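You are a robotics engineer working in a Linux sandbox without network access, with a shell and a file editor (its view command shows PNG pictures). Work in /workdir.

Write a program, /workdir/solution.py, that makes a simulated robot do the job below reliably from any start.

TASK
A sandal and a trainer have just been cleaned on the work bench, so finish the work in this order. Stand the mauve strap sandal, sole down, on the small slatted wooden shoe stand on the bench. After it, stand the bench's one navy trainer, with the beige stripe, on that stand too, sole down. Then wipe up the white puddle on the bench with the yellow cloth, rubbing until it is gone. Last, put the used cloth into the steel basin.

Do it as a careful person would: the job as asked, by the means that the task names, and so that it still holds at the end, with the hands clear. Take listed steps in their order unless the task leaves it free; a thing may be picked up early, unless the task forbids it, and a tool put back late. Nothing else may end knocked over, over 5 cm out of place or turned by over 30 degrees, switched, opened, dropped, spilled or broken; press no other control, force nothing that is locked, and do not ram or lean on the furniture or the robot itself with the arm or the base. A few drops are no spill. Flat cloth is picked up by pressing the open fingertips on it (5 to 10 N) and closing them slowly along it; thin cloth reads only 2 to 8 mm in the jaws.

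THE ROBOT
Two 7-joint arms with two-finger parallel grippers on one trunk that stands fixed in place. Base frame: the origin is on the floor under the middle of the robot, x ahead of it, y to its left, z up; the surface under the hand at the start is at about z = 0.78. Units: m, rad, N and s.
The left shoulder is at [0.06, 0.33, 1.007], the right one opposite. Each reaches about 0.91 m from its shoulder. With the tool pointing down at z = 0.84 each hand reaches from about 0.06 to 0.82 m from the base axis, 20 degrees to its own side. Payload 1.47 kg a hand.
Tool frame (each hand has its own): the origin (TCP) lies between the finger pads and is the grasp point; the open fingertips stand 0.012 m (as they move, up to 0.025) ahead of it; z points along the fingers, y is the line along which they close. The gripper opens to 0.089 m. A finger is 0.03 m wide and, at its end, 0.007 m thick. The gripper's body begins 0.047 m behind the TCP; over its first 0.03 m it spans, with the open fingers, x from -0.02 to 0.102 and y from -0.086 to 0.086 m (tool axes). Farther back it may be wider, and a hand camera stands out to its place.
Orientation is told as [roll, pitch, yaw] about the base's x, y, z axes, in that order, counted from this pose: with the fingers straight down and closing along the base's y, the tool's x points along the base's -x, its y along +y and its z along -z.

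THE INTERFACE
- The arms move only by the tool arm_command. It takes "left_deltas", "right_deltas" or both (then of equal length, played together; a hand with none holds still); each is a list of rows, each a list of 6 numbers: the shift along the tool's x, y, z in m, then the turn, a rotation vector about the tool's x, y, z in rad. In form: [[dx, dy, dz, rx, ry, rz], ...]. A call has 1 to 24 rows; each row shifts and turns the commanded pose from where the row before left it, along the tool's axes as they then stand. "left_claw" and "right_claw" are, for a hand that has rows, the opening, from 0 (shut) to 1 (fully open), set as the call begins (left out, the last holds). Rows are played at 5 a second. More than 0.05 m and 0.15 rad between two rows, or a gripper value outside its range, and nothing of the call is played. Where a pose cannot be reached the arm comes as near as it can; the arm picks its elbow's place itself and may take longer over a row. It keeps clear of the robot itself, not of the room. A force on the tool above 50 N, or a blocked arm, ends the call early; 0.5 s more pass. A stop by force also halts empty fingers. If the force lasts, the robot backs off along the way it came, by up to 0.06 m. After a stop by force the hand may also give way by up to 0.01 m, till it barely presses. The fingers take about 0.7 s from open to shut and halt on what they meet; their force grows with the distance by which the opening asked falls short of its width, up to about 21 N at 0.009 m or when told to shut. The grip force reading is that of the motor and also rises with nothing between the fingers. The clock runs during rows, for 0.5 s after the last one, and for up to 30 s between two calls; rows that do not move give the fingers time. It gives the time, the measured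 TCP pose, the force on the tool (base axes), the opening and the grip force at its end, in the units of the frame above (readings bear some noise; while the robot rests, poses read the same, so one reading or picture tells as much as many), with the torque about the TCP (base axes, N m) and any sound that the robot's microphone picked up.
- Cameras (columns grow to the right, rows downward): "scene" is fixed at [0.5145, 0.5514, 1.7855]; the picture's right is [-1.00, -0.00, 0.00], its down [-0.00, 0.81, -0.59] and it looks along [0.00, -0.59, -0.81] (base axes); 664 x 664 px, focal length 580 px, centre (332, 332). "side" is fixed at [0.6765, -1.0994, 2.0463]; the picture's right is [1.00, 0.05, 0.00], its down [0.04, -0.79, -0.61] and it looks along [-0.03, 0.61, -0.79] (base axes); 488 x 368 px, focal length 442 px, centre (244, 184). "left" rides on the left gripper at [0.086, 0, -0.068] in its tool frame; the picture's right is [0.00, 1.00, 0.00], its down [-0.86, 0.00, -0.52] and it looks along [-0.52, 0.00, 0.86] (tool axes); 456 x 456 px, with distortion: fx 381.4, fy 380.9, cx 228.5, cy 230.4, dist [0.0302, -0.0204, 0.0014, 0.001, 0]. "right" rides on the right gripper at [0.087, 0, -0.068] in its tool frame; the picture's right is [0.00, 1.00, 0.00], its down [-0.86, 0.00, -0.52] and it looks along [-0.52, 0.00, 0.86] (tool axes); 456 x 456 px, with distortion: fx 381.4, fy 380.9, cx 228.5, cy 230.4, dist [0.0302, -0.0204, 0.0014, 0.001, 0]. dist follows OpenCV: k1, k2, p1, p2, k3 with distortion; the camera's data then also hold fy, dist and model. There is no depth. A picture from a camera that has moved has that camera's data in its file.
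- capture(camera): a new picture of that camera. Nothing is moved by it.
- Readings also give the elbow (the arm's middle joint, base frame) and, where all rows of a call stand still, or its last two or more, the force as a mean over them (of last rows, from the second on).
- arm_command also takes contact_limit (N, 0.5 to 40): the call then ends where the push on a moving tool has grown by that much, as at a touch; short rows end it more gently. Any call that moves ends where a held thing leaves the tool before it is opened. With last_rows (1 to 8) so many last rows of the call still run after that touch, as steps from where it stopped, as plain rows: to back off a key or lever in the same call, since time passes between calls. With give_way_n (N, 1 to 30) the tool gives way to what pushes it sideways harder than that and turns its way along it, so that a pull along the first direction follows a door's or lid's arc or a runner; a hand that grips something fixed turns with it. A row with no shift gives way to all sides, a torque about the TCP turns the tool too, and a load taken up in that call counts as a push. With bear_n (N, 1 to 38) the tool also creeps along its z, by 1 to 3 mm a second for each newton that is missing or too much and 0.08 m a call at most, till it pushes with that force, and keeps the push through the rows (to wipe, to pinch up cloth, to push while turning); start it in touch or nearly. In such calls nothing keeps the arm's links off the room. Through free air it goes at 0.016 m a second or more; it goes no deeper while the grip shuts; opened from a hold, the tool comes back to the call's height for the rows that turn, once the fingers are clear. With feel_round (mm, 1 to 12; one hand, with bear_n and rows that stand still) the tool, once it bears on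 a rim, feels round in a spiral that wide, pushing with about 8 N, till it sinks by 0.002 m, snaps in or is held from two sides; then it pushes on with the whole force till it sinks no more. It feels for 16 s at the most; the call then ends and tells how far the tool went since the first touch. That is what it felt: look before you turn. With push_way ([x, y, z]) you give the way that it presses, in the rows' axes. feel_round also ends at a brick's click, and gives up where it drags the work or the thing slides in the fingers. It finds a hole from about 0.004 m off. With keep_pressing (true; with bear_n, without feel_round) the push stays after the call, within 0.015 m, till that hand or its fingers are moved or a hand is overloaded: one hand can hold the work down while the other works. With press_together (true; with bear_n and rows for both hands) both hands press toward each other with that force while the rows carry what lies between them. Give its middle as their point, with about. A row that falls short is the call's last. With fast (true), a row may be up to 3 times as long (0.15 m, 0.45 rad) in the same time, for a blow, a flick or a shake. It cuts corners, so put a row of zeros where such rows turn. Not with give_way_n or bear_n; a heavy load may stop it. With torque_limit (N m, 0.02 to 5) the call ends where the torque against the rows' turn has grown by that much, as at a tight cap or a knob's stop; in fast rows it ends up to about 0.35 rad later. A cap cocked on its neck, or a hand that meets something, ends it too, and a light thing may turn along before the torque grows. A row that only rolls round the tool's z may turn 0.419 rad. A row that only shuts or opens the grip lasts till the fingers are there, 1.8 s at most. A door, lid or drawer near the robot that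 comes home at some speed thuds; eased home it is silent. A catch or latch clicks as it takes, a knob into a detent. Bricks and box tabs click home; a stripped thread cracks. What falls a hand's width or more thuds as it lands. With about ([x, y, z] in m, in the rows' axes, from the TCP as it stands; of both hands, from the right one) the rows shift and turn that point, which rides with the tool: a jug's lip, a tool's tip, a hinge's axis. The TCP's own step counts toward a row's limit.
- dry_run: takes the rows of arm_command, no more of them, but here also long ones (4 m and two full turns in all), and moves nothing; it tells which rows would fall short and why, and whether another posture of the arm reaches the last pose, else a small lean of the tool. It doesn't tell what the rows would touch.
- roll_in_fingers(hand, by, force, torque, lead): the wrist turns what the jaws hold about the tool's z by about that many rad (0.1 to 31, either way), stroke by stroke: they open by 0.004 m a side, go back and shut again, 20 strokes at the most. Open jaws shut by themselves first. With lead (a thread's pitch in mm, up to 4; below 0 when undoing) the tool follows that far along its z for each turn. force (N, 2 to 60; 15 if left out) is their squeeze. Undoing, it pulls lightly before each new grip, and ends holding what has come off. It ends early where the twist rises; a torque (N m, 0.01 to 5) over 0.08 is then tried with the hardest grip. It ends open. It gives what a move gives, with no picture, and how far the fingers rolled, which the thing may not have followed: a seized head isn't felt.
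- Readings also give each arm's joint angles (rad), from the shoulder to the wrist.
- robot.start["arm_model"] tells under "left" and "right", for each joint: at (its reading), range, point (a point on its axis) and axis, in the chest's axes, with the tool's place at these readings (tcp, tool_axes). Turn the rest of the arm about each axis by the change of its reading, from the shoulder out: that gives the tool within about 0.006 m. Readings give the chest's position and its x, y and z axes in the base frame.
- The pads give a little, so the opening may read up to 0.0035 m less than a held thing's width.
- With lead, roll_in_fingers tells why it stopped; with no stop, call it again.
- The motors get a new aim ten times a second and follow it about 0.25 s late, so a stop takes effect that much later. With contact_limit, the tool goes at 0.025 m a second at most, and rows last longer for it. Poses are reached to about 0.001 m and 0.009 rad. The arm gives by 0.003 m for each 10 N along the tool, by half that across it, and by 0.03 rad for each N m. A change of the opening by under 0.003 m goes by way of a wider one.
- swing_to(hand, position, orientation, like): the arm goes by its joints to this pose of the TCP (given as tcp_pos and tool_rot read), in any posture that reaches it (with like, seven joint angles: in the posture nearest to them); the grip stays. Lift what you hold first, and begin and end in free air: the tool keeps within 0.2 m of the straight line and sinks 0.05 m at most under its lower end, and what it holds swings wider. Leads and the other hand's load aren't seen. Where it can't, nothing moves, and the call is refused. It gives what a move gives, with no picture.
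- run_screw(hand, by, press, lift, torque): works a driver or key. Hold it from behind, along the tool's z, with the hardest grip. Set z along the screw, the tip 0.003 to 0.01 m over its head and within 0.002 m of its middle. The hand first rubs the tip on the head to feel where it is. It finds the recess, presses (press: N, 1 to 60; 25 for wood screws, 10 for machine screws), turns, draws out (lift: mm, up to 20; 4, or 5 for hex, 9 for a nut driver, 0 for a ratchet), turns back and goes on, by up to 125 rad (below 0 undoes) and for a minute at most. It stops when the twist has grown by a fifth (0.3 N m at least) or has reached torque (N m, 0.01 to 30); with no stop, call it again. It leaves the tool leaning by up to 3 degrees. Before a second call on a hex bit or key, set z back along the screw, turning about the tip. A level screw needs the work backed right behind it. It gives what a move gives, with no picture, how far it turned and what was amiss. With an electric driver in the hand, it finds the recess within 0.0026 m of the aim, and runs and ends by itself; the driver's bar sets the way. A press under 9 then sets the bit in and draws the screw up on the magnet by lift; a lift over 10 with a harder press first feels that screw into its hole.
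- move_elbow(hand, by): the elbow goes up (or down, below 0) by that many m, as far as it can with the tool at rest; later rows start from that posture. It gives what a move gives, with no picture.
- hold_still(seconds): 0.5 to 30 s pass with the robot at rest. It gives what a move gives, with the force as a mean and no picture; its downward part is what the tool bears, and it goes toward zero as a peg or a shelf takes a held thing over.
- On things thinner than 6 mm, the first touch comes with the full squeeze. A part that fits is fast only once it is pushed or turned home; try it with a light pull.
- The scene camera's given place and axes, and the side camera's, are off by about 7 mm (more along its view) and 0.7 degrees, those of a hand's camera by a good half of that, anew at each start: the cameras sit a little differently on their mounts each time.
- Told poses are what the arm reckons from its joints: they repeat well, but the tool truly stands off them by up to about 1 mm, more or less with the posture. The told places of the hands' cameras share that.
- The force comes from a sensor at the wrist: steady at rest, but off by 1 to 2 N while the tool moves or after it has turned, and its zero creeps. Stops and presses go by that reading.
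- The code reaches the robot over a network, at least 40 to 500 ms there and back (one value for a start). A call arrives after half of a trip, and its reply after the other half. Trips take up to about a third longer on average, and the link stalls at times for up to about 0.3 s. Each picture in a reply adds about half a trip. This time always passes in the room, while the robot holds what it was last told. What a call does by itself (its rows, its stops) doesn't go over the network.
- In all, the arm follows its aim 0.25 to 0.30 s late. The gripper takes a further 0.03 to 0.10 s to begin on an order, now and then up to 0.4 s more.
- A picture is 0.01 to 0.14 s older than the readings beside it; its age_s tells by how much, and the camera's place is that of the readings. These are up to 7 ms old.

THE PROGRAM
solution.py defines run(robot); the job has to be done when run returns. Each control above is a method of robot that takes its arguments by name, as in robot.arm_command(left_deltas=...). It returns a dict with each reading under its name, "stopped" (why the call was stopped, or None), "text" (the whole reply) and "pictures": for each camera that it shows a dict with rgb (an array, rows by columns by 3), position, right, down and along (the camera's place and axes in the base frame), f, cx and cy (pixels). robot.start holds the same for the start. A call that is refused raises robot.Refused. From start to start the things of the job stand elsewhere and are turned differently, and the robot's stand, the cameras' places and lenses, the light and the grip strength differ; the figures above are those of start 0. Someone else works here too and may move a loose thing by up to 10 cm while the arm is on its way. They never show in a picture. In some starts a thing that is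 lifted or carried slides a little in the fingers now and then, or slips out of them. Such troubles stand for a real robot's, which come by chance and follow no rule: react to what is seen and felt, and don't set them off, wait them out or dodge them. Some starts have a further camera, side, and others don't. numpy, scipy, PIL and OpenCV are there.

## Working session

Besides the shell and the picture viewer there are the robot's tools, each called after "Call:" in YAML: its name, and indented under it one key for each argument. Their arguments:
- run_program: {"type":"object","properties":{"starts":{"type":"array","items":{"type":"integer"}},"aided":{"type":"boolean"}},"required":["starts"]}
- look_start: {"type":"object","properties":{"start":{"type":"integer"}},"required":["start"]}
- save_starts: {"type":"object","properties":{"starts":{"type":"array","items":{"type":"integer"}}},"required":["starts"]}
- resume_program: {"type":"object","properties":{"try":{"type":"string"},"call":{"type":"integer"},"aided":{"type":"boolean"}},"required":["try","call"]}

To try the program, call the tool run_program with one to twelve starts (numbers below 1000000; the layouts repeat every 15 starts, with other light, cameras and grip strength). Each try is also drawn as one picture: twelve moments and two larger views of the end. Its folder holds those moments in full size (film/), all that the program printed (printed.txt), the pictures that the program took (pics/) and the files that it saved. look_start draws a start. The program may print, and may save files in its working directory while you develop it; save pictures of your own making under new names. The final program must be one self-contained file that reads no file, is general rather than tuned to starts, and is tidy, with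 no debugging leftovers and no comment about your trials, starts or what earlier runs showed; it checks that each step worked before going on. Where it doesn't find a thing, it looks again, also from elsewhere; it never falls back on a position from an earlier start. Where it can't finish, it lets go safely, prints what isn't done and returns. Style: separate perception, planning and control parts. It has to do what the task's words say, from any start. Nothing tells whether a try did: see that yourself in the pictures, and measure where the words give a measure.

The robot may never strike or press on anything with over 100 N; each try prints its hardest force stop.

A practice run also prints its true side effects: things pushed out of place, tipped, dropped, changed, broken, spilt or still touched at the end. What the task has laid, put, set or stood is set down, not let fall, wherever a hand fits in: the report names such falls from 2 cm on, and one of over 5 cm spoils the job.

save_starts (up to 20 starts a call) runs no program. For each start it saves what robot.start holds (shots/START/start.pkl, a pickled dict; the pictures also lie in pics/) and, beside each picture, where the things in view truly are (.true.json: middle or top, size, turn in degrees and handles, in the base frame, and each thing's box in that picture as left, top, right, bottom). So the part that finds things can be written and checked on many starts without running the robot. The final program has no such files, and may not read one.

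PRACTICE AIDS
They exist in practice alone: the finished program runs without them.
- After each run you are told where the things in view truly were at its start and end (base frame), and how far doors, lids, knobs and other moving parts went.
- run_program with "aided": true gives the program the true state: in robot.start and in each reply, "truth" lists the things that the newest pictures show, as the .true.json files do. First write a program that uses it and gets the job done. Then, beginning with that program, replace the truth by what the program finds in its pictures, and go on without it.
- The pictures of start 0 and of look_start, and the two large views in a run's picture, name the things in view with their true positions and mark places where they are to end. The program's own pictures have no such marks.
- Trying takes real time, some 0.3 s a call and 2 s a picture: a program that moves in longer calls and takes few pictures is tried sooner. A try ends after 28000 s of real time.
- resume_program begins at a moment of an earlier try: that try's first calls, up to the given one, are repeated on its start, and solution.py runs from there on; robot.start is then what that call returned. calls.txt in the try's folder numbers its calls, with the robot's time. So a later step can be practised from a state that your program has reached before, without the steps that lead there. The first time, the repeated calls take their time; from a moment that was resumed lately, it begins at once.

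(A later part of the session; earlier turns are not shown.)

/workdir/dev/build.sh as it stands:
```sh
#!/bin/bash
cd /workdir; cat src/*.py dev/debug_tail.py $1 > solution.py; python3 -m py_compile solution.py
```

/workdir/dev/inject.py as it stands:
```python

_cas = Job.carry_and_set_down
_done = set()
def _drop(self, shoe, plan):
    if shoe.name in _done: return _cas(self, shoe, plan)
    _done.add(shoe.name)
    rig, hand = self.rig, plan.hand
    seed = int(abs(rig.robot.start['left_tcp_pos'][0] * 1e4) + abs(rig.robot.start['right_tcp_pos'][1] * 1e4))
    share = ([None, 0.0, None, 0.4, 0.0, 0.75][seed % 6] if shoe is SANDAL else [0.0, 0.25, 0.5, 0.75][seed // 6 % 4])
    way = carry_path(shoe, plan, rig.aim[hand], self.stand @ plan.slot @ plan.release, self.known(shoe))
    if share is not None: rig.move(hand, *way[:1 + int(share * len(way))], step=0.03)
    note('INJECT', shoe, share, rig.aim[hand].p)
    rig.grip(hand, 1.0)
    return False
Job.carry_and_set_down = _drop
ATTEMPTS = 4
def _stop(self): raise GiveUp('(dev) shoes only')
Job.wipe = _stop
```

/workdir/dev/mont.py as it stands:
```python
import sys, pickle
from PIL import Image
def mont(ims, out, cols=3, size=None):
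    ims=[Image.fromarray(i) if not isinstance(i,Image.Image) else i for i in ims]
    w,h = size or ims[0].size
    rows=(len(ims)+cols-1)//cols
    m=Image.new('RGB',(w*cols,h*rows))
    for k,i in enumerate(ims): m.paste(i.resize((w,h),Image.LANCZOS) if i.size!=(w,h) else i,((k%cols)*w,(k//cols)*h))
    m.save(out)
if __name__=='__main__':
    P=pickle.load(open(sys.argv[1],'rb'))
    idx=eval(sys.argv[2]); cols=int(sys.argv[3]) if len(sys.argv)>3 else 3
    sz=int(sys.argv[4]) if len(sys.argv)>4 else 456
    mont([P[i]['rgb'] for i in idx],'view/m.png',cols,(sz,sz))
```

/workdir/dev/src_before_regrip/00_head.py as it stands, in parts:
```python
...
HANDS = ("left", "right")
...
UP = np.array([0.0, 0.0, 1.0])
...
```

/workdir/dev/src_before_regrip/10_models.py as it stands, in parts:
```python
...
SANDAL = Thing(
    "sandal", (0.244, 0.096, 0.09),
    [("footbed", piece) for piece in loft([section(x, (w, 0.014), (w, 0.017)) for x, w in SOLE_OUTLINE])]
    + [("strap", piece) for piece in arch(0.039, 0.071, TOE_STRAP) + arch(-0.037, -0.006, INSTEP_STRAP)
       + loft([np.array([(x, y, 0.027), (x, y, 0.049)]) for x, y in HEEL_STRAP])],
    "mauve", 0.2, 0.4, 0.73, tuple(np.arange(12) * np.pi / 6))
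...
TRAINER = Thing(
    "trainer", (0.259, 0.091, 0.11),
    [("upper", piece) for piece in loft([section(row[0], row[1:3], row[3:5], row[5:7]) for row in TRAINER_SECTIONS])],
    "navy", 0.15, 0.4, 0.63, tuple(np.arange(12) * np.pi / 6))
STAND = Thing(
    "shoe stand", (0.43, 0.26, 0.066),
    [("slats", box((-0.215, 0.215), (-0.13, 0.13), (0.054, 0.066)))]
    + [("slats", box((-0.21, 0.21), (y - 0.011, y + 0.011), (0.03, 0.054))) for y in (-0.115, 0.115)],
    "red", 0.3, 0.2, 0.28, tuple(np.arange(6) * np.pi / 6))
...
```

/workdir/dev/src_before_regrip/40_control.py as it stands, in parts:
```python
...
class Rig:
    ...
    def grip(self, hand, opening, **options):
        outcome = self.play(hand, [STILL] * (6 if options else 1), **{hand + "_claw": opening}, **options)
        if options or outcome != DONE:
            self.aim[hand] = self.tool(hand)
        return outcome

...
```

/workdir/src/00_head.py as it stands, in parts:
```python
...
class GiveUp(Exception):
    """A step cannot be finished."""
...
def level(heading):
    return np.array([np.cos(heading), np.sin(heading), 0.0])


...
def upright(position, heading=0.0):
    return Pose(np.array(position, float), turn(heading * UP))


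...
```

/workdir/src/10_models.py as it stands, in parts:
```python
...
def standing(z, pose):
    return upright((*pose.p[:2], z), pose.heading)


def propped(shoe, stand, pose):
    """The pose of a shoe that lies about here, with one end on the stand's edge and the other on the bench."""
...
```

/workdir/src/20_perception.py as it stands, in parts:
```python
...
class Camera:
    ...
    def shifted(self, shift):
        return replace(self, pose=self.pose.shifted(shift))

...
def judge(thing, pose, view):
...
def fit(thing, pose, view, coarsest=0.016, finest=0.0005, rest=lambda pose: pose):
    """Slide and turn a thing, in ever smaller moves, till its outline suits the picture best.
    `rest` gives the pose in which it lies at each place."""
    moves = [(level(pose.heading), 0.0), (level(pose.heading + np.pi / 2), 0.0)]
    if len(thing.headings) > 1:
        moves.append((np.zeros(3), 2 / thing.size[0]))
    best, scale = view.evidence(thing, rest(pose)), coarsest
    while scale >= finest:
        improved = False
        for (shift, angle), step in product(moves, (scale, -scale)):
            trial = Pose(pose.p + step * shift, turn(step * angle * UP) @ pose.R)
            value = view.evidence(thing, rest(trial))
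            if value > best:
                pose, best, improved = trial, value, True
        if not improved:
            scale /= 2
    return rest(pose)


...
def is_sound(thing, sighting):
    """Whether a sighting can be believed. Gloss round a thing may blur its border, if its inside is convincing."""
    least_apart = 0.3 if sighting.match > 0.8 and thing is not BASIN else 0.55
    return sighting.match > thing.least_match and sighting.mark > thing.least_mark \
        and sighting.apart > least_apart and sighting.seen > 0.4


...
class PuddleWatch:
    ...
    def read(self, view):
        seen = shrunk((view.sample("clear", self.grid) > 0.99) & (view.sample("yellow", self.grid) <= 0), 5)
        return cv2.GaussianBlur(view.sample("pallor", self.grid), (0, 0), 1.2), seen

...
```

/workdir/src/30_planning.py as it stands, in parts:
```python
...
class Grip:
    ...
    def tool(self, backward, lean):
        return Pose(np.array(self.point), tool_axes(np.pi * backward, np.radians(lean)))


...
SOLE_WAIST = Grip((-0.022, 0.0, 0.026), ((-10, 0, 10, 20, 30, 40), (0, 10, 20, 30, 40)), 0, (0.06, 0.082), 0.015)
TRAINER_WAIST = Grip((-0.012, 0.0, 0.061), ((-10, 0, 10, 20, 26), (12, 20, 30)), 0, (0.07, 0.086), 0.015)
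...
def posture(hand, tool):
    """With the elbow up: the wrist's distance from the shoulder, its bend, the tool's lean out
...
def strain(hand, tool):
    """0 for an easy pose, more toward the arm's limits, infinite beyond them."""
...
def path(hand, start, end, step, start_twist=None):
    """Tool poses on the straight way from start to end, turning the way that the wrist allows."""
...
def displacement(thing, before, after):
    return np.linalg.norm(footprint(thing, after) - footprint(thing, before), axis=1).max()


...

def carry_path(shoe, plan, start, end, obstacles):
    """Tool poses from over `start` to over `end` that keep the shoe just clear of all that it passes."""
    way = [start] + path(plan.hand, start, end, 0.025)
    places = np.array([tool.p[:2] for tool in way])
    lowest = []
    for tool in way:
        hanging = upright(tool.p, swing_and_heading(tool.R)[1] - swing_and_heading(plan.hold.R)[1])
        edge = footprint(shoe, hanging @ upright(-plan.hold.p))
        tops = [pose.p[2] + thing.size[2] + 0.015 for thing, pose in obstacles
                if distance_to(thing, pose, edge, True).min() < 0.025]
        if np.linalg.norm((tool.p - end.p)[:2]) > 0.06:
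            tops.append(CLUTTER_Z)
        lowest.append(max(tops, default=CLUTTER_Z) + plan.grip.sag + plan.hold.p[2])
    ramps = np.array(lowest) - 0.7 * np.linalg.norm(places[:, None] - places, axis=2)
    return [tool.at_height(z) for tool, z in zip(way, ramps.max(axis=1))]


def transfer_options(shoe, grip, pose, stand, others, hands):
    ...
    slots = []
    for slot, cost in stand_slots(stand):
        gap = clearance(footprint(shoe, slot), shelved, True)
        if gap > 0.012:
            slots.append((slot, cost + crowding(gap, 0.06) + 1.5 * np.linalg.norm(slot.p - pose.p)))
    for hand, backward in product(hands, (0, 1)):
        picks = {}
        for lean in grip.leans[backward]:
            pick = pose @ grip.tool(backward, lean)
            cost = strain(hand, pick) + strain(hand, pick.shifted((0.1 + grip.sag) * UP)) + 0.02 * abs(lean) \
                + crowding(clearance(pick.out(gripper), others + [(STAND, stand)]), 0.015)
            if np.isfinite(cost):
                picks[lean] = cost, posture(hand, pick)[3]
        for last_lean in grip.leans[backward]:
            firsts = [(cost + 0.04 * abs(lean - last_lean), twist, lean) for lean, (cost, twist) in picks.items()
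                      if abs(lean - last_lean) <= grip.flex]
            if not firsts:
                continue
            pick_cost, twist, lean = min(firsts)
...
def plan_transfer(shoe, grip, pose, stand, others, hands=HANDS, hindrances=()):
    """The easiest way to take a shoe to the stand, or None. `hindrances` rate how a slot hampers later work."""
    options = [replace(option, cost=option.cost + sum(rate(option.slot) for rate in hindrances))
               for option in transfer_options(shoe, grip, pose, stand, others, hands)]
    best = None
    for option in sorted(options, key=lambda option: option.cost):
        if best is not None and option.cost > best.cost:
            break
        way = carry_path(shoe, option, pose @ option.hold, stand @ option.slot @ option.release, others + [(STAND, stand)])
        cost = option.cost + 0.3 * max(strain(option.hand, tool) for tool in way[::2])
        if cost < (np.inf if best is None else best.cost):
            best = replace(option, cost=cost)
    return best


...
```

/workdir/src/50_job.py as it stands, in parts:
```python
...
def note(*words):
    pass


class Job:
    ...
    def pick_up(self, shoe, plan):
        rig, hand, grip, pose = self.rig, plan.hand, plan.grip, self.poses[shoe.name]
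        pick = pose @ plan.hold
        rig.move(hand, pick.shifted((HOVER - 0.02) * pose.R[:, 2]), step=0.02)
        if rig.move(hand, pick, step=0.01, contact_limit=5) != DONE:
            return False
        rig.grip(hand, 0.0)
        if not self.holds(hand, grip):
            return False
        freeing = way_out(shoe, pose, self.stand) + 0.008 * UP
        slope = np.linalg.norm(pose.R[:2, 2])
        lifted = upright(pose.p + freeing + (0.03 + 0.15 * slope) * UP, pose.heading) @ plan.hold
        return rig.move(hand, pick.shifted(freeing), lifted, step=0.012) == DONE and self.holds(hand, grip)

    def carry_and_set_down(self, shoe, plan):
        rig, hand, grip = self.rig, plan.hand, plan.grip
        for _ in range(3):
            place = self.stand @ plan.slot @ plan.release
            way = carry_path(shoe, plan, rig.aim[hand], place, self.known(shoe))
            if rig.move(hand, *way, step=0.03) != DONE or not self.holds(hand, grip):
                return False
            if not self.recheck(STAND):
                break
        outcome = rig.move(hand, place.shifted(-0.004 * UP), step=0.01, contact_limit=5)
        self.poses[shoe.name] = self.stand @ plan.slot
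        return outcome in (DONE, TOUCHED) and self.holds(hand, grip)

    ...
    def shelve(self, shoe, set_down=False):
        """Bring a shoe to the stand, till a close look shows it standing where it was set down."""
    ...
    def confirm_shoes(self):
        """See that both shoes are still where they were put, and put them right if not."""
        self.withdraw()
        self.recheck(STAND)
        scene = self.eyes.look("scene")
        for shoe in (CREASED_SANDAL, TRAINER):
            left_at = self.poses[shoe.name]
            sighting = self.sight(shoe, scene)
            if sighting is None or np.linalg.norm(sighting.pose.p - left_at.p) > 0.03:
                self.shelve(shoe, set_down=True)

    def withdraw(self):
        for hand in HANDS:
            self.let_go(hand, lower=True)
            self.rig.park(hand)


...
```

```bash
cd /workdir; python3 - <<'E'
def between(path, a, b, new):
    s=open(path).read(); i=s.index(a); k=s.index(b,i); open(path,'w').write(s[:i]+new+s[k:])
between('src/50_job.py','            left_at =','    def withdraw','''            left_at = self.poses[shoe.name]
            sighting = judge(shoe, fit(shoe, left_at, scene), scene)
            note("confirm", shoe, sighting)
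            if not is_sound(shoe, sighting) or displacement(shoe, left_at, sighting.pose) > 0.04:
                self.shelve(shoe, set_down=True)

''')
s=open('dev/inject.py').read()
s=s.replace("    way = carry_path","    if shoe is SANDAL and seed // 24 % 3 == 0: self.failures[SOLE_WAIST] += 2\n    way = carry_path").replace("[0.0, 0.25, 0.5, 0.75][seed // 6 % 4]","[0.15, 0.25, 0.35, 0.5][seed // 6 % 4]")
s=s.replace("def _stop(self): raise GiveUp('(dev) shoes only')\nJob.wipe = _stop","Job.wipe = Job.put_cloth_away = lambda self: None")
open('dev/inject.py','w').write(s)
E
bash dev/build.sh dev/inject.py
```

```text
(no output)
```

Call:
run_program:
  starts: [120,121,122,123,125,126,127,128,130,131]
  aided: true

```text
start 120: the program ran to its end; ended at 148 s after 75 calls; force stops 0; side effects: none; picture: runs/010_start120/film.png
truly, at the start (base frame, m): mauve sandal middle [0.595, 0.291, 0.798], turned 78.0 degrees; slatted shoe stand top [0.657, -0.025, 0.846], turned -90.0 degrees; navy trainer middle [0.4, 0.16, 0.836], turned -90.0 degrees; yellow cloth middle [0.425, -0.175, 0.796], its own corners [[0.345, -0.16, 0.781], [0.419, -0.229, 0.78], [0.522, -0.212, 0.815], [0.399, -0.127, 0.802]], 21% lying open; steel basin middle [0.74, -0.509, 0.819], turned -119.0 degrees; black school shoe middle [0.611, 0.587, 0.822], turned -89.0 degrees; black school shoe middle [0.622, 0.701, 0.823], turned -87.0 degrees; sandal toe strap middle [0.541, 0.302, 0.814], its own corners [[0.547, 0.252, 0.786], [0.567, 0.346, 0.786], [0.535, 0.352, 0.786], [0.516, 0.259, 0.786]], 70% lying open
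truly, at the end (base frame, m): mauve sandal middle [0.659, 0.1, 0.864], turned 85.0 degrees; slatted shoe stand top [0.657, -0.025, 0.846], turned -90.0 degrees; navy trainer middle [0.652, -0.148, 0.902], turned -91.0 degrees; yellow cloth middle [0.425, -0.175, 0.796], its own corners [[0.345, -0.16, 0.781], [0.419, -0.229, 0.78], [0.522, -0.212, 0.815], [0.399, -0.127, 0.802]], 21% lying open; steel basin middle [0.74, -0.509, 0.819], turned -119.0 degrees; crumb of dried mud middle [0.506, -0.647, 0.787], turned 30.0 degrees
truly, parts that move: small spray bottle trigger turns from 0 (shut) to 20 (open) degrees: -0 at the start, -0 to -0 on the way, -0 at the end

start 121: the program ran to its end; ended at 102 s after 44 calls; force stops 0; side effects: sandal l tipped; picture: runs/010_start121/film.png
truly, at the start (base frame, m): mauve sandal middle [0.461, 0.556, 0.798], turned 81.0 degrees; slatted shoe stand top [0.607, 0.225, 0.846], turned -90.0 degrees; navy trainer middle [0.35, 0.41, 0.836], turned -90.0 degrees; yellow cloth middle [0.375, 0.075, 0.796], its own corners [[0.295, 0.09, 0.781], [0.369, 0.021, 0.78], [0.472, 0.038, 0.815], [0.349, 0.123, 0.802]], 21% lying open; steel basin middle [0.761, -0.252, 0.819], turned -153.0 degrees; sandal instep strap middle [0.481, 0.545, 0.843], its own corners [[0.491, 0.511, 0.804], [0.503, 0.587, 0.804], [0.473, 0.591, 0.804], [0.461, 0.516, 0.804]], 51% lying open; sandal toe strap middle [0.407, 0.565, 0.814], its own corners [[0.415, 0.515, 0.786], [0.43, 0.609, 0.786], [0.398, 0.614, 0.786], [0.383, 0.52, 0.786]], 71% lying open; slatted shoe stand middle [0.607, 0.225, 0.813], turned -90.0 degrees; sandal heel strap middle [0.543, 0.54, 0.818], its own corners [[0.495, 0.51, 0.807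], [0.507, 0.586, 0.807], [0.507, 0.586, 0.829], [0.495, 0.51, 0.829]], 24% lying open
truly, at the end (base frame, m): mauve sandal middle [0.535, 0.505, 0.823], turned 169.0 degrees; slatted shoe stand top [0.607, 0.225, 0.846], turned -90.0 degrees; navy trainer middle [0.35, 0.41, 0.836], turned -90.0 degrees; yellow cloth middle [0.375, 0.075, 0.796], its own corners [[0.295, 0.09, 0.781], [0.369, 0.021, 0.78], [0.472, 0.038, 0.815], [0.349, 0.123, 0.802]], 21% lying open; steel basin middle [0.761, -0.252, 0.819], turned -153.0 degrees; sandal toe strap middle [0.487, 0.536, 0.828], its own corners [[0.5, 0.504, 0.875], [0.489, 0.506, 0.781], [0.459, 0.516, 0.784], [0.469, 0.514, 0.879]], 41% lying open
truly, parts that move: small spray bottle trigger turns from 0 (shut) to 20 (open) degrees: -0 at the start, -0 to -0 on the way, -0 at the end; light switch rocker turns from -7 (shut) to 7 (open) degrees: 7 at the start, 7 to 7 on the way, 7 at the end
Stopped because the sandal is nowhere to be seen. Not done: stand the sandal on the stand; stand the trainer on the stand; wipe up the puddle; put the cloth in the basin; see that the shoes still stand there.

start 122: the program ran to its end; ended at 139 s after 71 calls; force stops 0; side effects: none; picture: runs/010_start122/film.png
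truly, at the start (base frame, m): mauve sandal middle [0.597, 0.295, 0.798], turned 103.0 degrees; slatted shoe stand top [0.707, -0.175, 0.846], turned -90.0 degrees; navy trainer middle [0.45, 0.01, 0.836], turned -90.0 degrees; yellow cloth middle [0.475, -0.325, 0.796], its own corners [[0.395, -0.31, 0.781], [0.469, -0.379, 0.78], [0.572, -0.362, 0.815], [0.449, -0.277, 0.802]], 21% lying open; steel basin middle [0.779, -0.585, 0.819], turned 28.0 degrees; sandal toe strap middle [0.543, 0.283, 0.814], its own corners [[0.569, 0.24, 0.786], [0.548, 0.333, 0.786], [0.517, 0.326, 0.786], [0.538, 0.233, 0.786]], 71% lying open
truly, at the end (base frame, m): mauve sandal middle [0.708, -0.028, 0.864], turned 88.0 degrees; slatted shoe stand top [0.707, -0.175, 0.846], turned -90.0 degrees; navy trainer middle [0.701, -0.303, 0.902], turned -91.0 degrees; yellow cloth middle [0.475, -0.325, 0.796], its own corners [[0.395, -0.31, 0.781], [0.469, -0.379, 0.78], [0.572, -0.362, 0.815], [0.449, -0.277, 0.802]], 21% lying open; steel basin middle [0.779, -0.585, 0.819], turned 28.0 degrees
truly, parts that move: small spray bottle trigger turns from 0 (shut) to 20 (open) degrees: -0 at the start, -0 to -0 on the way, -0 at the end

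start 123: the program ran to its end; ended at 146 s after 78 calls; force stops 0; side effects: none; picture: runs/010_start123/film.png
truly, at the start (base frame, m): mauve sandal middle [0.561, 0.224, 0.798], turned 91.0 degrees; slatted shoe stand top [0.657, -0.125, 0.846], turned -90.0 degrees; navy trainer middle [0.4, 0.06, 0.836], turned -90.0 degrees; yellow cloth middle [0.425, -0.275, 0.796], its own corners [[0.345, -0.26, 0.781], [0.419, -0.329, 0.78], [0.522, -0.312, 0.815], [0.399, -0.227, 0.802]], 21% lying open; steel basin middle [0.514, -0.505, 0.819], turned -1.0 degrees; sandal toe strap middle [0.506, 0.223, 0.814], its own corners [[0.523, 0.176, 0.786], [0.521, 0.271, 0.786], [0.489, 0.27, 0.786], [0.491, 0.175, 0.786]], 70% lying open; sandal instep strap middle [0.583, 0.217, 0.843], its own corners [[0.598, 0.185, 0.804], [0.597, 0.261, 0.804], [0.567, 0.261, 0.804], [0.568, 0.184, 0.804]], 53% lying open; slatted shoe stand middle [0.657, -0.125, 0.813], turned -90.0 degrees; sandal heel strap middle [0.644, 0.223, 0.818], its own corners [[0.602, 0.185, 0.807], [0.601, 0.262, 0.807], [0.601, 0.262, 0.829], [0.602, 0.185, 0.829]], 23% lying open
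truly, at the end (base frame, m): mauve sandal middle [0.657, 0.005, 0.864], turned 89.0 degrees; slatted shoe stand top [0.657, -0.125, 0.846], turned -90.0 degrees; navy trainer middle [0.667, -0.251, 0.902], turned -90.0 degrees; yellow cloth middle [0.425, -0.275, 0.796], its own corners [[0.345, -0.26, 0.781], [0.419, -0.329, 0.78], [0.522, -0.312, 0.815], [0.399, -0.227, 0.802]], 21% lying open; steel basin middle [0.514, -0.505, 0.819], turned -1.0 degrees; crumb of dried mud middle [0.506, -0.747, 0.787], turned 30.0 degrees
truly, parts that move: small spray bottle trigger turns from 0 (shut) to 20 (open) degrees: -0 at the start, -0 to -0 on the way, -0 at the end

start 125: the program ran to its end; ended at 152 s after 76 calls; force stops 0; side effects: none; picture: runs/010_start125/film.png
truly, at the start (base frame, m): mauve sandal middle [0.768, 0.291, 0.798], turned 99.0 degrees; slatted shoe stand top [0.857, -0.025, 0.846], turned -90.0 degrees; navy trainer middle [0.6, 0.16, 0.836], turned -90.0 degrees; yellow cloth middle [0.625, -0.175, 0.796], its own corners [[0.545, -0.161, 0.781], [0.619, -0.229, 0.78], [0.722, -0.212, 0.815], [0.599, -0.127, 0.802]], 21% lying open; steel basin middle [0.714, -0.407, 0.819], turned 179.0 degrees; black school shoe middle [0.811, 0.587, 0.822], turned -89.0 degrees; black school shoe middle [0.822, 0.701, 0.823], turned -87.0 degrees
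truly, at the end (base frame, m): mauve sandal middle [0.854, 0.108, 0.864], turned 101.0 degrees; slatted shoe stand top [0.857, -0.025, 0.846], turned -90.0 degrees; navy trainer middle [0.843, -0.148, 0.902], turned -93.0 degrees; yellow cloth middle [0.625, -0.175, 0.796], its own corners [[0.545, -0.161, 0.781], [0.619, -0.229, 0.78], [0.722, -0.212, 0.815], [0.599, -0.127, 0.802]], 21% lying open; steel basin middle [0.714, -0.407, 0.819], turned 179.0 degrees
truly, parts that move: small spray bottle trigger turns from 0 (shut) to 20 (open) degrees: -0 at the start, -0 to -0 on the way, -0 at the end

start 126: the program ran to its end; ended at 165 s after 84 calls; force stops 0; side effects: none; picture: runs/010_start126/film.png
truly, at the start (base frame, m): mauve sandal middle [0.467, 0.627, 0.798], turned -153.0 degrees; slatted shoe stand top [0.607, 0.225, 0.846], turned -90.0 degrees; navy trainer middle [0.35, 0.41, 0.836], turned -90.0 degrees; yellow cloth middle [0.375, 0.075, 0.796], its own corners [[0.295, 0.09, 0.781], [0.369, 0.021, 0.78], [0.472, 0.038, 0.815], [0.349, 0.123, 0.802]], 21% lying open; steel basin middle [0.793, -0.17, 0.819], turned 92.0 degrees; slatted shoe stand middle [0.607, 0.225, 0.813], turned -90.0 degrees; crumb of dried mud middle [0.465, -0.32, 0.786], turned -50.0 degrees; crumb of dried mud middle [0.478, -0.369, 0.785], turned -10.0 degrees
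truly, at the end (base frame, m): mauve sandal middle [0.61, 0.094, 0.864], turned 88.0 degrees; slatted shoe stand top [0.607, 0.225, 0.846], turned -90.0 degrees; navy trainer middle [0.606, 0.354, 0.902], turned -90.0 degrees; yellow cloth middle [0.375, 0.075, 0.796], its own corners [[0.295, 0.09, 0.781], [0.369, 0.021, 0.78], [0.472, 0.038, 0.815], [0.349, 0.123, 0.802]], 21% lying open; steel basin middle [0.793, -0.17, 0.819], turned 92.0 degrees
truly, parts that move: small spray bottle trigger turns from 0 (shut) to 20 (open) degrees: -0 at the start, -0 to -0 on the way, -0 at the end

start 127: the program ran to its end; ended at 179 s after 85 calls; force stops 0; side effects: none; picture: runs/010_start127/film.png
truly, at the start (base frame, m): mauve sandal middle [0.616, 0.183, 0.798], turned -99.0 degrees; slatted shoe stand top [0.707, -0.175, 0.846], turned -90.0 degrees; navy trainer middle [0.45, 0.01, 0.836], turned -90.0 degrees; yellow cloth middle [0.475, -0.325, 0.796], its own corners [[0.395, -0.31, 0.781], [0.469, -0.379, 0.78], [0.572, -0.362, 0.815], [0.449, -0.277, 0.802]], 21% lying open; steel basin middle [0.828, -0.595, 0.819], turned -131.0 degrees; sandal instep strap middle [0.596, 0.195, 0.843], its own corners [[0.586, 0.229, 0.804], [0.574, 0.153, 0.804], [0.604, 0.148, 0.804], [0.616, 0.224, 0.804]], 52% lying open; sandal heel strap middle [0.534, 0.199, 0.818], its own corners [[0.582, 0.229, 0.807], [0.571, 0.153, 0.807], [0.571, 0.153, 0.829], [0.582, 0.229, 0.829]], 23% lying open; sandal toe strap middle [0.671, 0.176, 0.814], its own corners [[0.662, 0.225, 0.786], [0.648, 0.131, 0.786], [0.679, 0.126, 0.786], [0.693, 0.22, 0.786]], 70% lying open; slatted shoe stand middle [0.707, -0.175, 0.813], turned -90.0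 degrees
truly, at the end (base frame, m): mauve sandal middle [0.716, -0.033, 0.864], turned -100.0 degrees; slatted shoe stand top [0.707, -0.175, 0.846], turned -90.0 degrees; navy trainer middle [0.703, -0.232, 0.902], turned -90.0 degrees; yellow cloth middle [0.475, -0.325, 0.796], its own corners [[0.395, -0.31, 0.781], [0.469, -0.379, 0.78], [0.572, -0.362, 0.815], [0.449, -0.277, 0.802]], 21% lying open; steel basin middle [0.828, -0.595, 0.819], turned -131.0 degrees
truly, parts that move: small spray bottle trigger turns from 0 (shut) to 20 (open) degrees: -0 at the start, -0 to -0 on the way, -0 at the end

start 128: the program ran to its end; ended at 136 s after 70 calls; force stops 0; side effects: striped trainer r was dropped, not set down; navy trainer was let fall 9 cm into its place; picture: runs/010_start128/film.png
truly, at the start (base frame, m): mauve sandal middle [0.75, 0.442, 0.798], turned 52.0 degrees; slatted shoe stand top [0.857, 0.075, 0.846], turned -90.0 degrees; navy trainer middle [0.6, 0.26, 0.836], turned -90.0 degrees; yellow cloth middle [0.625, -0.075, 0.796], its own corners [[0.545, -0.061, 0.781], [0.619, -0.129, 0.78], [0.722, -0.112, 0.815], [0.599, -0.027, 0.802]], 21% lying open; steel basin middle [0.8, -0.27, 0.819], turned -90.0 degrees
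truly, at the end (base frame, m): mauve sandal middle [0.84, 0.025, 0.864], turned 78.0 degrees; slatted shoe stand top [0.857, 0.075, 0.846], turned -90.0 degrees; navy trainer middle [0.597, 0.26, 0.863], turned -89.0 degrees; yellow cloth middle [0.625, -0.075, 0.796], its own corners [[0.545, -0.061, 0.781], [0.619, -0.129, 0.78], [0.722, -0.112, 0.815], [0.599, -0.027, 0.802]], 21% lying open; steel basin middle [0.8, -0.27, 0.819], turned -90.0 degrees
truly, parts that move: small spray bottle trigger turns from 0 (shut) to 20 (open) degrees: -0 at the start, -0 to -0 on the way, -0 at the end; right bench drawer slides from 0 (shut) to 320 (open) mm: 0 at the start, 0 to 0 on the way, 0 at the end
Stopped because the trainer could not be stood on the stand. Not done: stand the trainer on the stand; wipe up the puddle; put the cloth in the basin; see that the shoes still stand there.

start 130: the program ran to its end; ended at 144 s after 70 calls; force stops 0; side effects: none; picture: runs/010_start130/film.png
truly, at the start (base frame, m): mauve sandal middle [0.52, 0.435, 0.798], turned -76.0 degrees; slatted shoe stand top [0.657, -0.025, 0.846], turned -90.0 degrees; navy trainer middle [0.4, 0.16, 0.836], turned -90.0 degrees; yellow cloth middle [0.425, -0.175, 0.796], its own corners [[0.345, -0.16, 0.781], [0.419, -0.229, 0.78], [0.522, -0.212, 0.815], [0.399, -0.127, 0.802]], 21% lying open; steel basin middle [0.753, -0.496, 0.819], turned 124.0 degrees; sandal heel strap middle [0.439, 0.418, 0.818], its own corners [[0.471, 0.464, 0.807], [0.489, 0.39, 0.807], [0.489, 0.39, 0.829], [0.471, 0.464, 0.829]], 24% lying open; sandal instep strap middle [0.498, 0.437, 0.843], its own corners [[0.475, 0.465, 0.804], [0.493, 0.39, 0.804], [0.522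, 0.398, 0.804], [0.504, 0.472, 0.804]], 51% lying open; slatted shoe stand middle [0.657, -0.025, 0.813], turned -90.0 degrees
truly, at the end (base frame, m): mauve sandal middle [0.654, 0.103, 0.864], turned -90.0 degrees; slatted shoe stand top [0.657, -0.025, 0.846], turned -90.0 degrees; navy trainer middle [0.654, -0.152, 0.902], turned -90.0 degrees; yellow cloth middle [0.425, -0.175, 0.796], its own corners [[0.345, -0.16, 0.781], [0.419, -0.229, 0.78], [0.522, -0.212, 0.815], [0.399, -0.127, 0.802]], 21% lying open; steel basin middle [0.753, -0.496, 0.819], turned 124.0 degrees; crumb of dried mud middle [0.506, -0.647, 0.787], turned 30.0 degrees
truly, parts that move: small spray bottle trigger turns from 0 (shut) to 20 (open) degrees: -0 at the start, -0 to -0 on the way, -0 at the end

start 131: the program ran to its end; ended at 146 s after 72 calls; force stops 0; side effects: none; picture: runs/010_start131/film.png
truly, at the start (base frame, m): mauve sandal middle [0.598, 0.314, 0.798], turned -55.0 degrees; slatted shoe stand top [0.707, -0.075, 0.846], turned -90.0 degrees; navy trainer middle [0.45, 0.11, 0.836], turned -90.0 degrees; yellow cloth middle [0.475, -0.225, 0.796], its own corners [[0.395, -0.21, 0.781], [0.469, -0.279, 0.78], [0.572, -0.262, 0.815], [0.449, -0.177, 0.802]], 21% lying open; steel basin middle [0.615, -0.438, 0.819], turned 91.0 degrees; sandal heel strap middle [0.529, 0.268, 0.819], its own corners [[0.542, 0.323, 0.807], [0.586, 0.26, 0.807], [0.586, 0.26, 0.829], [0.542, 0.323, 0.829]], 25% lying open; sandal instep strap middle [0.576, 0.307, 0.843], its own corners [[0.545, 0.325, 0.804], [0.59, 0.263, 0.804], [0.614, 0.28, 0.804], [0.57, 0.343, 0.804]], 52% lying open
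truly, at the end (base frame, m): mauve sandal middle [0.708, 0.028, 0.864], turned -91.0 degrees; slatted shoe stand top [0.707, -0.075, 0.846], turned -90.0 degrees; navy trainer middle [0.706, -0.162, 0.902], turned -93.0 degrees; yellow cloth middle [0.475, -0.225, 0.796], its own corners [[0.395, -0.21, 0.781], [0.469, -0.279, 0.78], [0.572, -0.262, 0.815], [0.449, -0.177, 0.802]], 21% lying open; steel basin middle [0.615, -0.438, 0.819], turned 91.0 degrees
truly, parts that move: small spray bottle trigger turns from 0 (shut) to 20 (open) degrees: -0 at the start, -0 to -0 on the way, -0 at the end
```

```bash
cd /workdir; for s in 120 122 123 125 126 127 130 131; do echo == $s; grep -v "^   " runs/010_start$s/log.txt | sed -n '/INJECT/,$p' | grep "plan\|set down\|confirm\|None$" | sed 's/ slot.*cost/ c/; s/\[ *0\.[0-9].*deg//; s/ERR.*//; s/hold hd//' | tr '\n' ';' | cut -c1-520; echo; done; echo; grep -v "^   " runs/010_start128/log.txt | sed -n '/INJECT/,$p' | cut -c1-120 | head -24; grep -v "^   " runs/010_start121/log.txt | sed -n '/INJECT/,$p' | head -4
```

```text
== 120
[42] set down False;[47] plan left z0.026  180 lean 10.0>10.0 c 1.77;[68] set down True;[84] plan right z0.061  0 lean -0.0>-0.0 c 1.01;[95] plan right z0.061  0 lean -0.0>-0.0 c 1.09;[113] set down False;[117] plan right z0.061  0 lean 10.0>10.0 c 1.11;[137] set down True;[147] confirm sandal  t0 m0.61 k0.37 a0.85 s1.00 ;[147] confirm trainer  t0 m0.75 k0.62 a0.98 s1.00 ;

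== 122
[47] set down False;[52] plan left z0.026  180 lean 20.0>20.0 c 4.03;[74] set down True;[90] plan right z0.061  0 lean -0.0>-0.0 c 0.99;[107] set down False;[110] plan right z0.061  0 lean -0.0>-0.0 c 1.38;[130] set down True;[139] confirm sandal  t0 m0.82 k0.38 a0.86 s1.00 ;[139] confirm trainer  t0 m0.78 k0.70 a0.98 s1.00 ;

== 123
[45] set down False;[50] plan left z0.026  180 lean 10.0>10.0 c 1.71;[71] set down True;[87] plan right z0.061  0 lean -0.0>-0.0 c 1.00;[98] plan right z0.061  0 lean -0.0>-0.0 c 1.12;[114] set down False;[117] plan right z0.061  0 lean 10.0>10.0 c 1.10;[137] set down True;[146] confirm sandal  t0 m0.76 k0.44 a0.82 s1.00 ;[146] confirm trainer  t0 m0.89 k0.84 a0.83 s1.00 ;

== 125
[44] set down False;[47] plan left z0.057  180 lean 30.0>40.0 c 8.46;[72] set down True;[88] plan right z0.061  0 lean -26.0>-26.0 c 3.74;[97] plan right z0.061  0 lean -26.0>-26.0 c 3.93;[116] set down False;[120] plan right z0.061  0 lean -26.0>-26.0 c 6.96;[141] set down True;[151] confirm sandal  t0 m0.86 k0.43 a0.86 s1.00 ;[151] confirm trainer  t0 m0.78 k0.62 a0.96 s1.00 ;

== 126
[51] set down False;[58] plan left z0.026  180 lean -0.0>-0.0 c 1.82;[84] set down True;[94] plan left z0.061  0 lean -0.0>-0.0 c 0.82;[110] set down False;[113] plan left z0.061  0 lean 10.0>10.0 c 0.88;[126] set down False;[135] plan left z0.061  0 lean 10.0>10.0 c 0.90;[154] set down True;[164] confirm sandal  t0 m0.77 k0.50 a0.81 s1.00 ;[164] confirm trainer  t0 m0.81 k0.69 a0.94 s1.00 ;

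== 127
[54] set down False;[60] plan left z0.057  0 lean -10.0>-20.0 c 2.29;[82] set down True;[100] plan right z0.061  0 lean -0.0>-0.0 c 0.72;[115] set down False;[124] plan right z0.061  0 lean -0.0>-0.0 c 0.75;[142] set down False;[147] plan right z0.061  0 lean -0.0>-0.0 c 1.07;[168] set down True;[178] confirm sandal  t0 m0.66 k0.41 a0.93 s1.00 ;[178] confirm trainer  t0 m0.62 k0.49 a1.00 s1.00 ;

== 130
[45] set down False;[50] plan left z0.057  0 lean -0.0>-0.0 c 1.67;[74] set down True;[90] plan right z0.061  0 lean -0.0>-0.0 c 1.03;[109] set down False;[112] plan right z0.061  0 lean 10.0>10.0 c 1.09;[133] set down True;[143] confirm sandal  t0 m0.76 k0.40 a0.86 s1.00 ;[143] confirm trainer  t0 m0.80 k0.73 a0.99 s1.00 ;

== 131
[50] set down False;[56] plan left z0.026  0 lean -10.0>-10.0 c 1.89;[78] set down True;[94] plan right z0.061  0 lean -10.0>-10.0 c 0.91;[112] set down False;[115] plan right z0.061  0 lean -0.0>-0.0 c 2.22;[135] set down True;[146] confirm sandal  t0 m0.78 k0.53 a0.89 s1.00 ;[146] confirm trainer  t0 m0.79 k0.71 a0.83 s1.00 ;


[55] INJECT sandal 0.7500 [0.84  0.146 1.018]
[57] set down False
[57] sight sandal [0.851 0.149 0.846] 177deg t0 m0.86 k0.45 a0.85 s0.78 ERR [-1. -3.  0.] -1 tilt 0
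[62] sight sandal [0.852 0.148 0.846] 178deg t0 m0.92 k0.39 a0.67 s1.00 ERR [-2. -2.  0.] 0 tilt 0
[62] plan left z0.057 hold hd 180 lean 48.0>48.0 slot [-0.02   0.015  0.066] 81 cost 11.77
[66] hover sandal [0.85  0.147 0.846] 178deg t0 m0.90 k0.40 a0.71 s0.55 ERR [-0. -1.  0.] 0 tilt 0
[78] recheck shoe stand [0.858 0.077 0.78 ] 90deg t0 m0.52 k0.60 a0.99 s0.85 ERR [-2.  1.  0.] 180 tilt 0 False
[82] set down True
[88] sight sandal [0.842 0.027 0.846] 168deg t0 m0.91 k0.38 a0.64 s1.00 ERR [-1. -2.  0.] 0 tilt 0
[88] sight trainer [0.595 0.263 0.78 ] 1deg t0 m0.81 k0.68 a0.80 s1.00 ERR [-5.  3.  0.] 1 tilt 0
[92] sight trainer [0.603 0.262 0.78 ] 1deg t0 m0.78 k0.57 a0.93 s1.00 ERR [3. 2. 0.] 1 tilt 0
[92] plan left z0.061 hold hd 0 lean -26.0>-26.0 slot [0.15  0.015 0.066] -90 cost 3.88
[96] hover trainer [0.601 0.261 0.78 ] 2deg t0 m0.85 k0.73 a0.86 s0.69 ERR [1. 1. 0.] 2 tilt 0
[107] INJECT trainer 0.1500 [0.599 0.258 0.956]
[108] set down False
[110] sight trainer [0.619 0.265 0.814] 2deg t16 m0.87 k0.81 a0.92 s0.88 ERR [22.  5. 38.] 1 tilt 15
[112] sight trainer [0.618 0.262 0.813] 2deg t16 m0.82 k0.68 a0.88 s1.00 ERR [21.  1. 37.] 1 tilt 15
[112] plan None
[112] sight trainer [0.584 0.253 0.78 ] -3deg t0 m0.85 k0.73 a0.80 s1.00 ERR [-14.  -7.   4.] -4 tilt 15
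[114] sight trainer [0.629 0.263 0.78 ] 4deg t0 m0.86 k0.74 a0.59 s1.00 ERR [32.  3.  4.] 3 tilt 15
[114] plan left z0.061 hold hd 0 lean -26.0>-26.0 slot [0.15  0.015 0.066] -90 cost 3.82
[119] hover trainer [0.631 0.262 0.78 ] 4deg t0 m0.94 k0.94 a0.39 s0.79 ERR [34.  2.  4.] 3 tilt 15
[123] set down False
[126] sight trainer [0.618 0.265 0.813] 1deg t16 m0.87 k0.82 a0.94 s0.82 ERR [21.  5. 37.] 0 tilt 15
[42] INJECT sandal 0.4000 [0.541 0.473 1.018]
[44] set down False
[44] sight sandal None
[50] sight sandal None
```

```bash
cd /workdir; sed -n '/^\[113\] plan/,/^\[135\] plan/p' runs/010_start126/log.txt | sed 's/ q\[[^]]*\]//' | cut -c1-150 | head -16; echo; sed -n '/^\[115\] set down/,/^\[147\] plan/p' runs/010_start127/log.txt | sed 's/ q\[[^]]*\]//' | cut -c1-150 | grep -v "pic " | tail -17; python3 - <<'E'
import pickle,sys
sys.path.insert(0,'dev')
from mont import mont
P=pickle.load(open(f'runs/010_start121/pics.pkl','rb'))
print([(i,p['cam']) for i,p in enumerate(P)])
print([t for t in P[-1]['truth'] if 'mauve' in t['name']] or [t for p in P[7:] for t in p['truth'] if 'mauve' in t['name']][-1])
mont([P[7]['rgb'][250:550,130:430],P[9]['rgb'] ,P[10]['rgb']],'view/m.png',3,(400,400))
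E
```

```text
[113] plan left z0.061 hold hd 0 lean 10.0>10.0 slot [0.13  0.    0.066] -90 cost 0.88
      115 arm_ l  p[0.369, 0.3938, 1.0094] w0.0888 F[-0.2, 0.0, 0.5]  
      117 arm_ l  p[0.3695, 0.3936, 0.9468] w0.0888 F[-0.4, 0.1, 0.2]  
   pic 16 left
[117] hover trainer [0.417 0.394 0.827] 0deg t23 m0.83 k0.73 a0.83 s0.79 ERR [10. -0. 52.] 0 tilt 23
      118 arm_ l  p[0.3775, 0.3933, 0.9287] w0.0888 F[-0.3, 0.0, 0.3]  
      122 arm_ l {'contact_limit': 5} p[0.3989, 0.3938, 0.8777] w0.0888 F[0.0, 0.1, 0.0]  
      123 arm_ l {'left_claw': 0.0} p[0.3989, 0.3935, 0.8782] w0.0789 F[0.0, 0.0, 0.0]  
      126 arm_ l  p[0.4222, 0.3939, 0.9847] w0.0653 F[0.8, -0.2, -2.9]  
[126] set down False
      130 arm_ l {'contact_limit': 5} p[0.4215, 0.3941, 0.9289] w0.0653 F[0.1, 0.0, -2.2] STOP stopped in row 7 (left hand): the force on the tool cha
      131 arm_ l {'left_claw': 1.0} p[0.4221, 0.3942, 0.929] w0.0884 F[0.0, 0.1, 0.3]  
      133 arm_ l  p[0.4214, 0.3941, 1.0106] w0.0888 F[0.1, 0.0, -0.1]  
   pic 17 scene
[133] sight trainer [0.433 0.4   0.827] 1deg t23 m0.85 k0.76 a0.87 s1.00 ERR [24.  4. 52.] 1 tilt 23
      135 arm_ l  p[0.4244, 0.3987, 1.1192] w0.0888 F[-0.7, 0.3, 0.1]  

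[124] sight trainer [0.434 0.011 0.78 ] -1deg t0 m0.77 k0.54 a0.88 s1.00 ERR [-1.  0.  0.] 0 tilt 0
[124] plan right z0.061 hold hd 0 lean -0.0>-0.0 slot [-0.06  -0.     0.066] -90 cost 0.75
      128 arm_ r  p[0.4223, 0.0102, 1.0102] w0.0886 F[-0.3, -0.1, 0.1]  
      130 arm_ r  p[0.4219, 0.0109, 0.9158] w0.0886 F[-0.2, -0.2, 0.1]  
[130] hover trainer [0.44  0.011 0.78 ] 0deg t0 m0.87 k0.75 a0.66 s0.79 ERR [5. 0. 0.] 1 tilt 0
      132 arm_ r  p[0.4229, 0.0109, 0.8955] w0.0886 F[-0.2, -0.2, 0.4]  
      135 arm_ r {'contact_limit': 5} p[0.4226, 0.0112, 0.8405] w0.0886 F[-0.1, 0.2, 0.1]  
      137 arm_ r {'right_claw': 0.0} p[0.4225, 0.0105, 0.8408] w0.078 F[-1.1, -0.5, 0.4]  
      139 arm_ r  p[0.408, 0.011, 0.8787] w0.078 F[0.3, 0.2, -2.8]  
      141 arm_ r  p[0.4791, -0.0509, 1.0262] w0.0777 F[-0.1, -0.2, -2.6]  
[141] INJECT trainer 0.2500 [ 0.479 -0.05   1.027]
      142 arm_ r {'right_claw': 1.0} p[0.4791, -0.0507, 1.0264] w0.0889 F[-0.3, 0.2, -0.3]  
[142] set down False
[142] sight trainer [ 0.484 -0.049  0.816] -8deg t18 m0.61 k0.48 a0.97 s1.00 ERR [21. -5. 42.] -3 tilt 17
      147 arm_ r  p[0.4553, -0.068, 1.1057] w0.0889 F[-0.3, 0.0, -0.3]  
[147] sight trainer [ 0.48  -0.042  0.815] -5deg t17 m0.83 k0.68 a0.91 s1.00 ERR [17.  2. 41.] 0 tilt 17
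[147] plan right z0.061 hold hd 0 lean -0.0>-0.0 slot [-0.06  -0.     0.066] -90 cost 1.07
[(0, 'scene'), (1, 'scene'), (2, 'left'), (3, 'scene'), (4, 'left'), (5, 'left'), (6, 'scene'), (7, 'scene'), (8, 'side'), (9, 'left'), (10, 'left'), (11, 'right'), (12, 'right'), (13, 'left'), (14, 'left'), (15, 'right'), (16, 'right')]
[{'name': 'mauve sandal', 'centre': [0.535, 0.505, 0.823], 'size': [0.09, 0.244, 0.036], 'yaw': 169.0, 'tilt': 91, 'foot_top_z': [0.764, 0.882]}]
```

View /workdir/view/m.png

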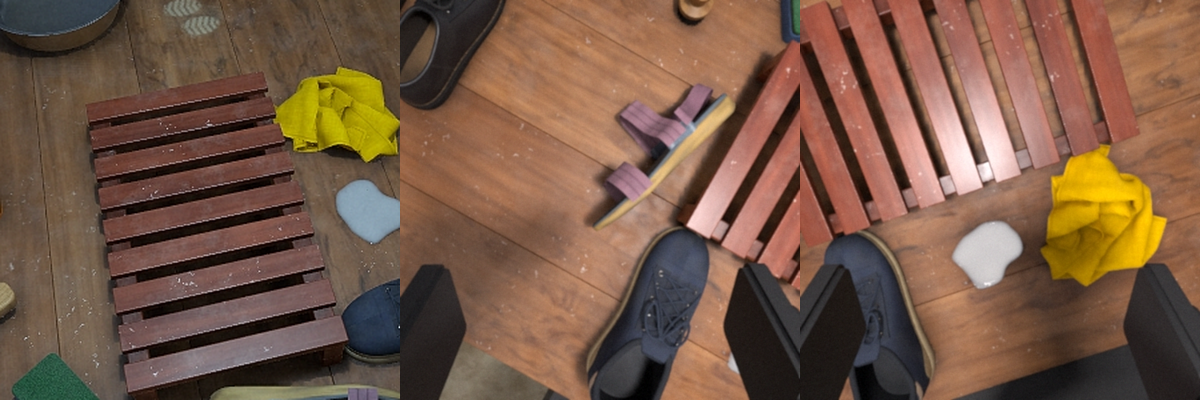

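```bash
cd /workdir; python3 - <<'E'
def sub(path, old, new, n=1):
    s=open(path).read(); assert s.count(old)==n, (path, old, s.count(old)); open(path,'w').write(s.replace(old,new))
v='src/20_perception.py'; p='src/30_planning.py'; j='src/50_job.py'
sub(v,'''    moves = [(level(pose.heading), 0.0)''','''    pose = rest(pose)
    moves = [(level(pose.heading), 0.0)''')
sub(p,'''            pick = pose @ grip.tool(backward, lean)
            cost = strain(hand, pick) + strain(hand, pick.shifted((0.1 + grip.sag) * UP)) + 0.02 * abs(lean) \\
''','''            pick, lifted = (place @ grip.tool(backward, lean) for place in (pose, raised(pose, 0.1 + grip.sag)))
            cost = strain(hand, pick) + strain(hand, lifted) + 0.02 * abs(lean) \\
''')
sub(p,'''def carry_path(''','''def raised(pose, height):
    """A shoe's pose when it has been lifted and levelled."""
    return standing(pose.p[2] + height, pose)


def carry_path(''')
sub(p,'''        way = carry_path(shoe, option, pose @ option.hold, stand @ option.slot @ option.release, others + [(STAND, stand)])
''','''        start, end = raised(pose, 0.0) @ option.hold, stand @ option.slot @ option.release
        way = carry_path(shoe, option, start, end, others + [(STAND, stand)])
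''')
sub(j,'''upright(pose.p + freeing + (0.03 + 0.15 * slope) * UP, pose.heading) @ plan.hold''','''raised(pose.shifted(freeing), 0.03 + 0.15 * slope) @ plan.hold''')
E
cat > dev/t5.py <<'E'
from common import *
for sx,sy in ((0.857,0.075),(0.857,-0.025),(0.757,-0.025),(0.607,0.225)):
  st=upright((sx,sy,0.78),np.pi/2)
  for dx,dy in ((-0.24,0.185),(-0.2,0.1),(-0.16,0.0)):
    pose=propped(TRAINER,st,upright((sx+dx,sy+dy,0.78),0.02))
    w=plan_transfer(TRAINER,TRAINER_WAIST,pose,st,[(SANDAL,st@upright((0.13 if sy<0 or sx<0.8 else -0.05,0,0.066),np.pi/2))])
    print(sx,sy,dx,round(np.degrees(np.arccos(pose.R[2,2]))),w and (w.hand,round(w.cost,1),np.round(w.slot.p[:2],2)))
E
python3 dev/t5.py; python3 dev/t_prop.py 010_start128 | tail -9 | cut -c1-100
```

```text
0.857 0.075 -0.24 16 None
0.857 0.075 -0.2 20 None
0.857 0.075 -0.16 26 None
0.857 -0.025 -0.24 16 ('right', np.float64(5.1), array([-0.13,  0.02]))
0.857 -0.025 -0.2 20 ('right', np.float64(5.1), array([-0.15,  0.02]))
0.857 -0.025 -0.16 26 ('right', np.float64(6.7), array([-0.15,  0.03]))
0.757 -0.025 -0.24 16 ('right', np.float64(2.1), array([-0.13,  0.  ]))
0.757 -0.025 -0.2 20 ('right', np.float64(2.3), array([-0.13,  0.  ]))
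0.757 -0.025 -0.16 26 ('right', np.float64(2.6), array([-0.13,  0.  ]))
0.607 0.225 -0.24 16 ('left', np.float64(1.0), array([-0.02,  0.  ]))
0.607 0.225 -0.2 20 ('left', np.float64(0.6), array([-0.02,  0.  ]))
0.607 0.225 -0.16 26 ('left', np.float64(0.7), array([-0.06,  0.  ]))
start128 left  trainer [4. 2. 0.] 1 tilt 0 0 m0.79 a0.88 s1.00 0.0s
start128 scene trainer [12.  4.  5.] 1 tilt 17 15 m0.86 a0.90 s0.89 0.0s
start128 left  trainer [5. 2. 4.] 1 tilt 16 15 m0.85 a0.85 s1.00 0.0s
start128 scene trainer [10.  4.  5.] 1 tilt 17 15 m0.85 a0.78 s1.00 0.0s
start128 left  trainer [5. 2. 4.] 1 tilt 16 15 m0.84 a0.89 s1.00 0.0s
start128 scene trainer [13.  5.  5.] 1 tilt 17 15 m0.86 a0.94 s0.85 0.0s
start128 left  trainer [5. 2. 4.] 1 tilt 16 15 m0.84 a0.85 s1.00 0.0s
start128 scene trainer [9. 4. 5.] 1 tilt 17 15 m0.85 a0.78 s1.00 0.0s
start128 left  trainer [5. 2. 4.] 1 tilt 16 15 m0.84 a0.85 s1.00 0.0s
```

```bash
cd /workdir; cat > dev/t6.py <<'E'
from common import *
st=upright((0.857,0.075,0.78),np.pi/2)
pose=propped(TRAINER,st,upright((0.617,0.26,0.78),0.02))
for h in HANDS:
  for l in (10,20,26):
    t=pose@TRAINER_WAIST.tool(0,l); pl=st@upright((0.15,0.015,0.066),-np.pi/2)@TRAINER_WAIST.tool(0,l)
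    print(h,l,np.round(posture(h,t)[:4],2),strain(h,t),strain(h,raised(pose,0.115)@TRAINER_WAIST.tool(0,l)),strain(h,pl))
E
python3 dev/t6.py
```

```text
left 10 [0.36 0.17 0.07 0.18] 0.8032384455248122 0.0 inf
left 20 [ 0.33 -0.13  0.11  0.19] inf 0.0 0.795802716189448
left 26 [ 0.31 -0.32  0.12  0.19] inf 0.06502069737829386 0.15441073873310612
right 10 [ 0.65  1.16  0.36 -0.92] inf inf inf
right 20 [ 0.63  0.8   0.51 -0.95] 1.2208504776854865 inf inf
right 26 [ 0.62  0.64  0.59 -0.97] 1.3353952565981333 inf inf
```

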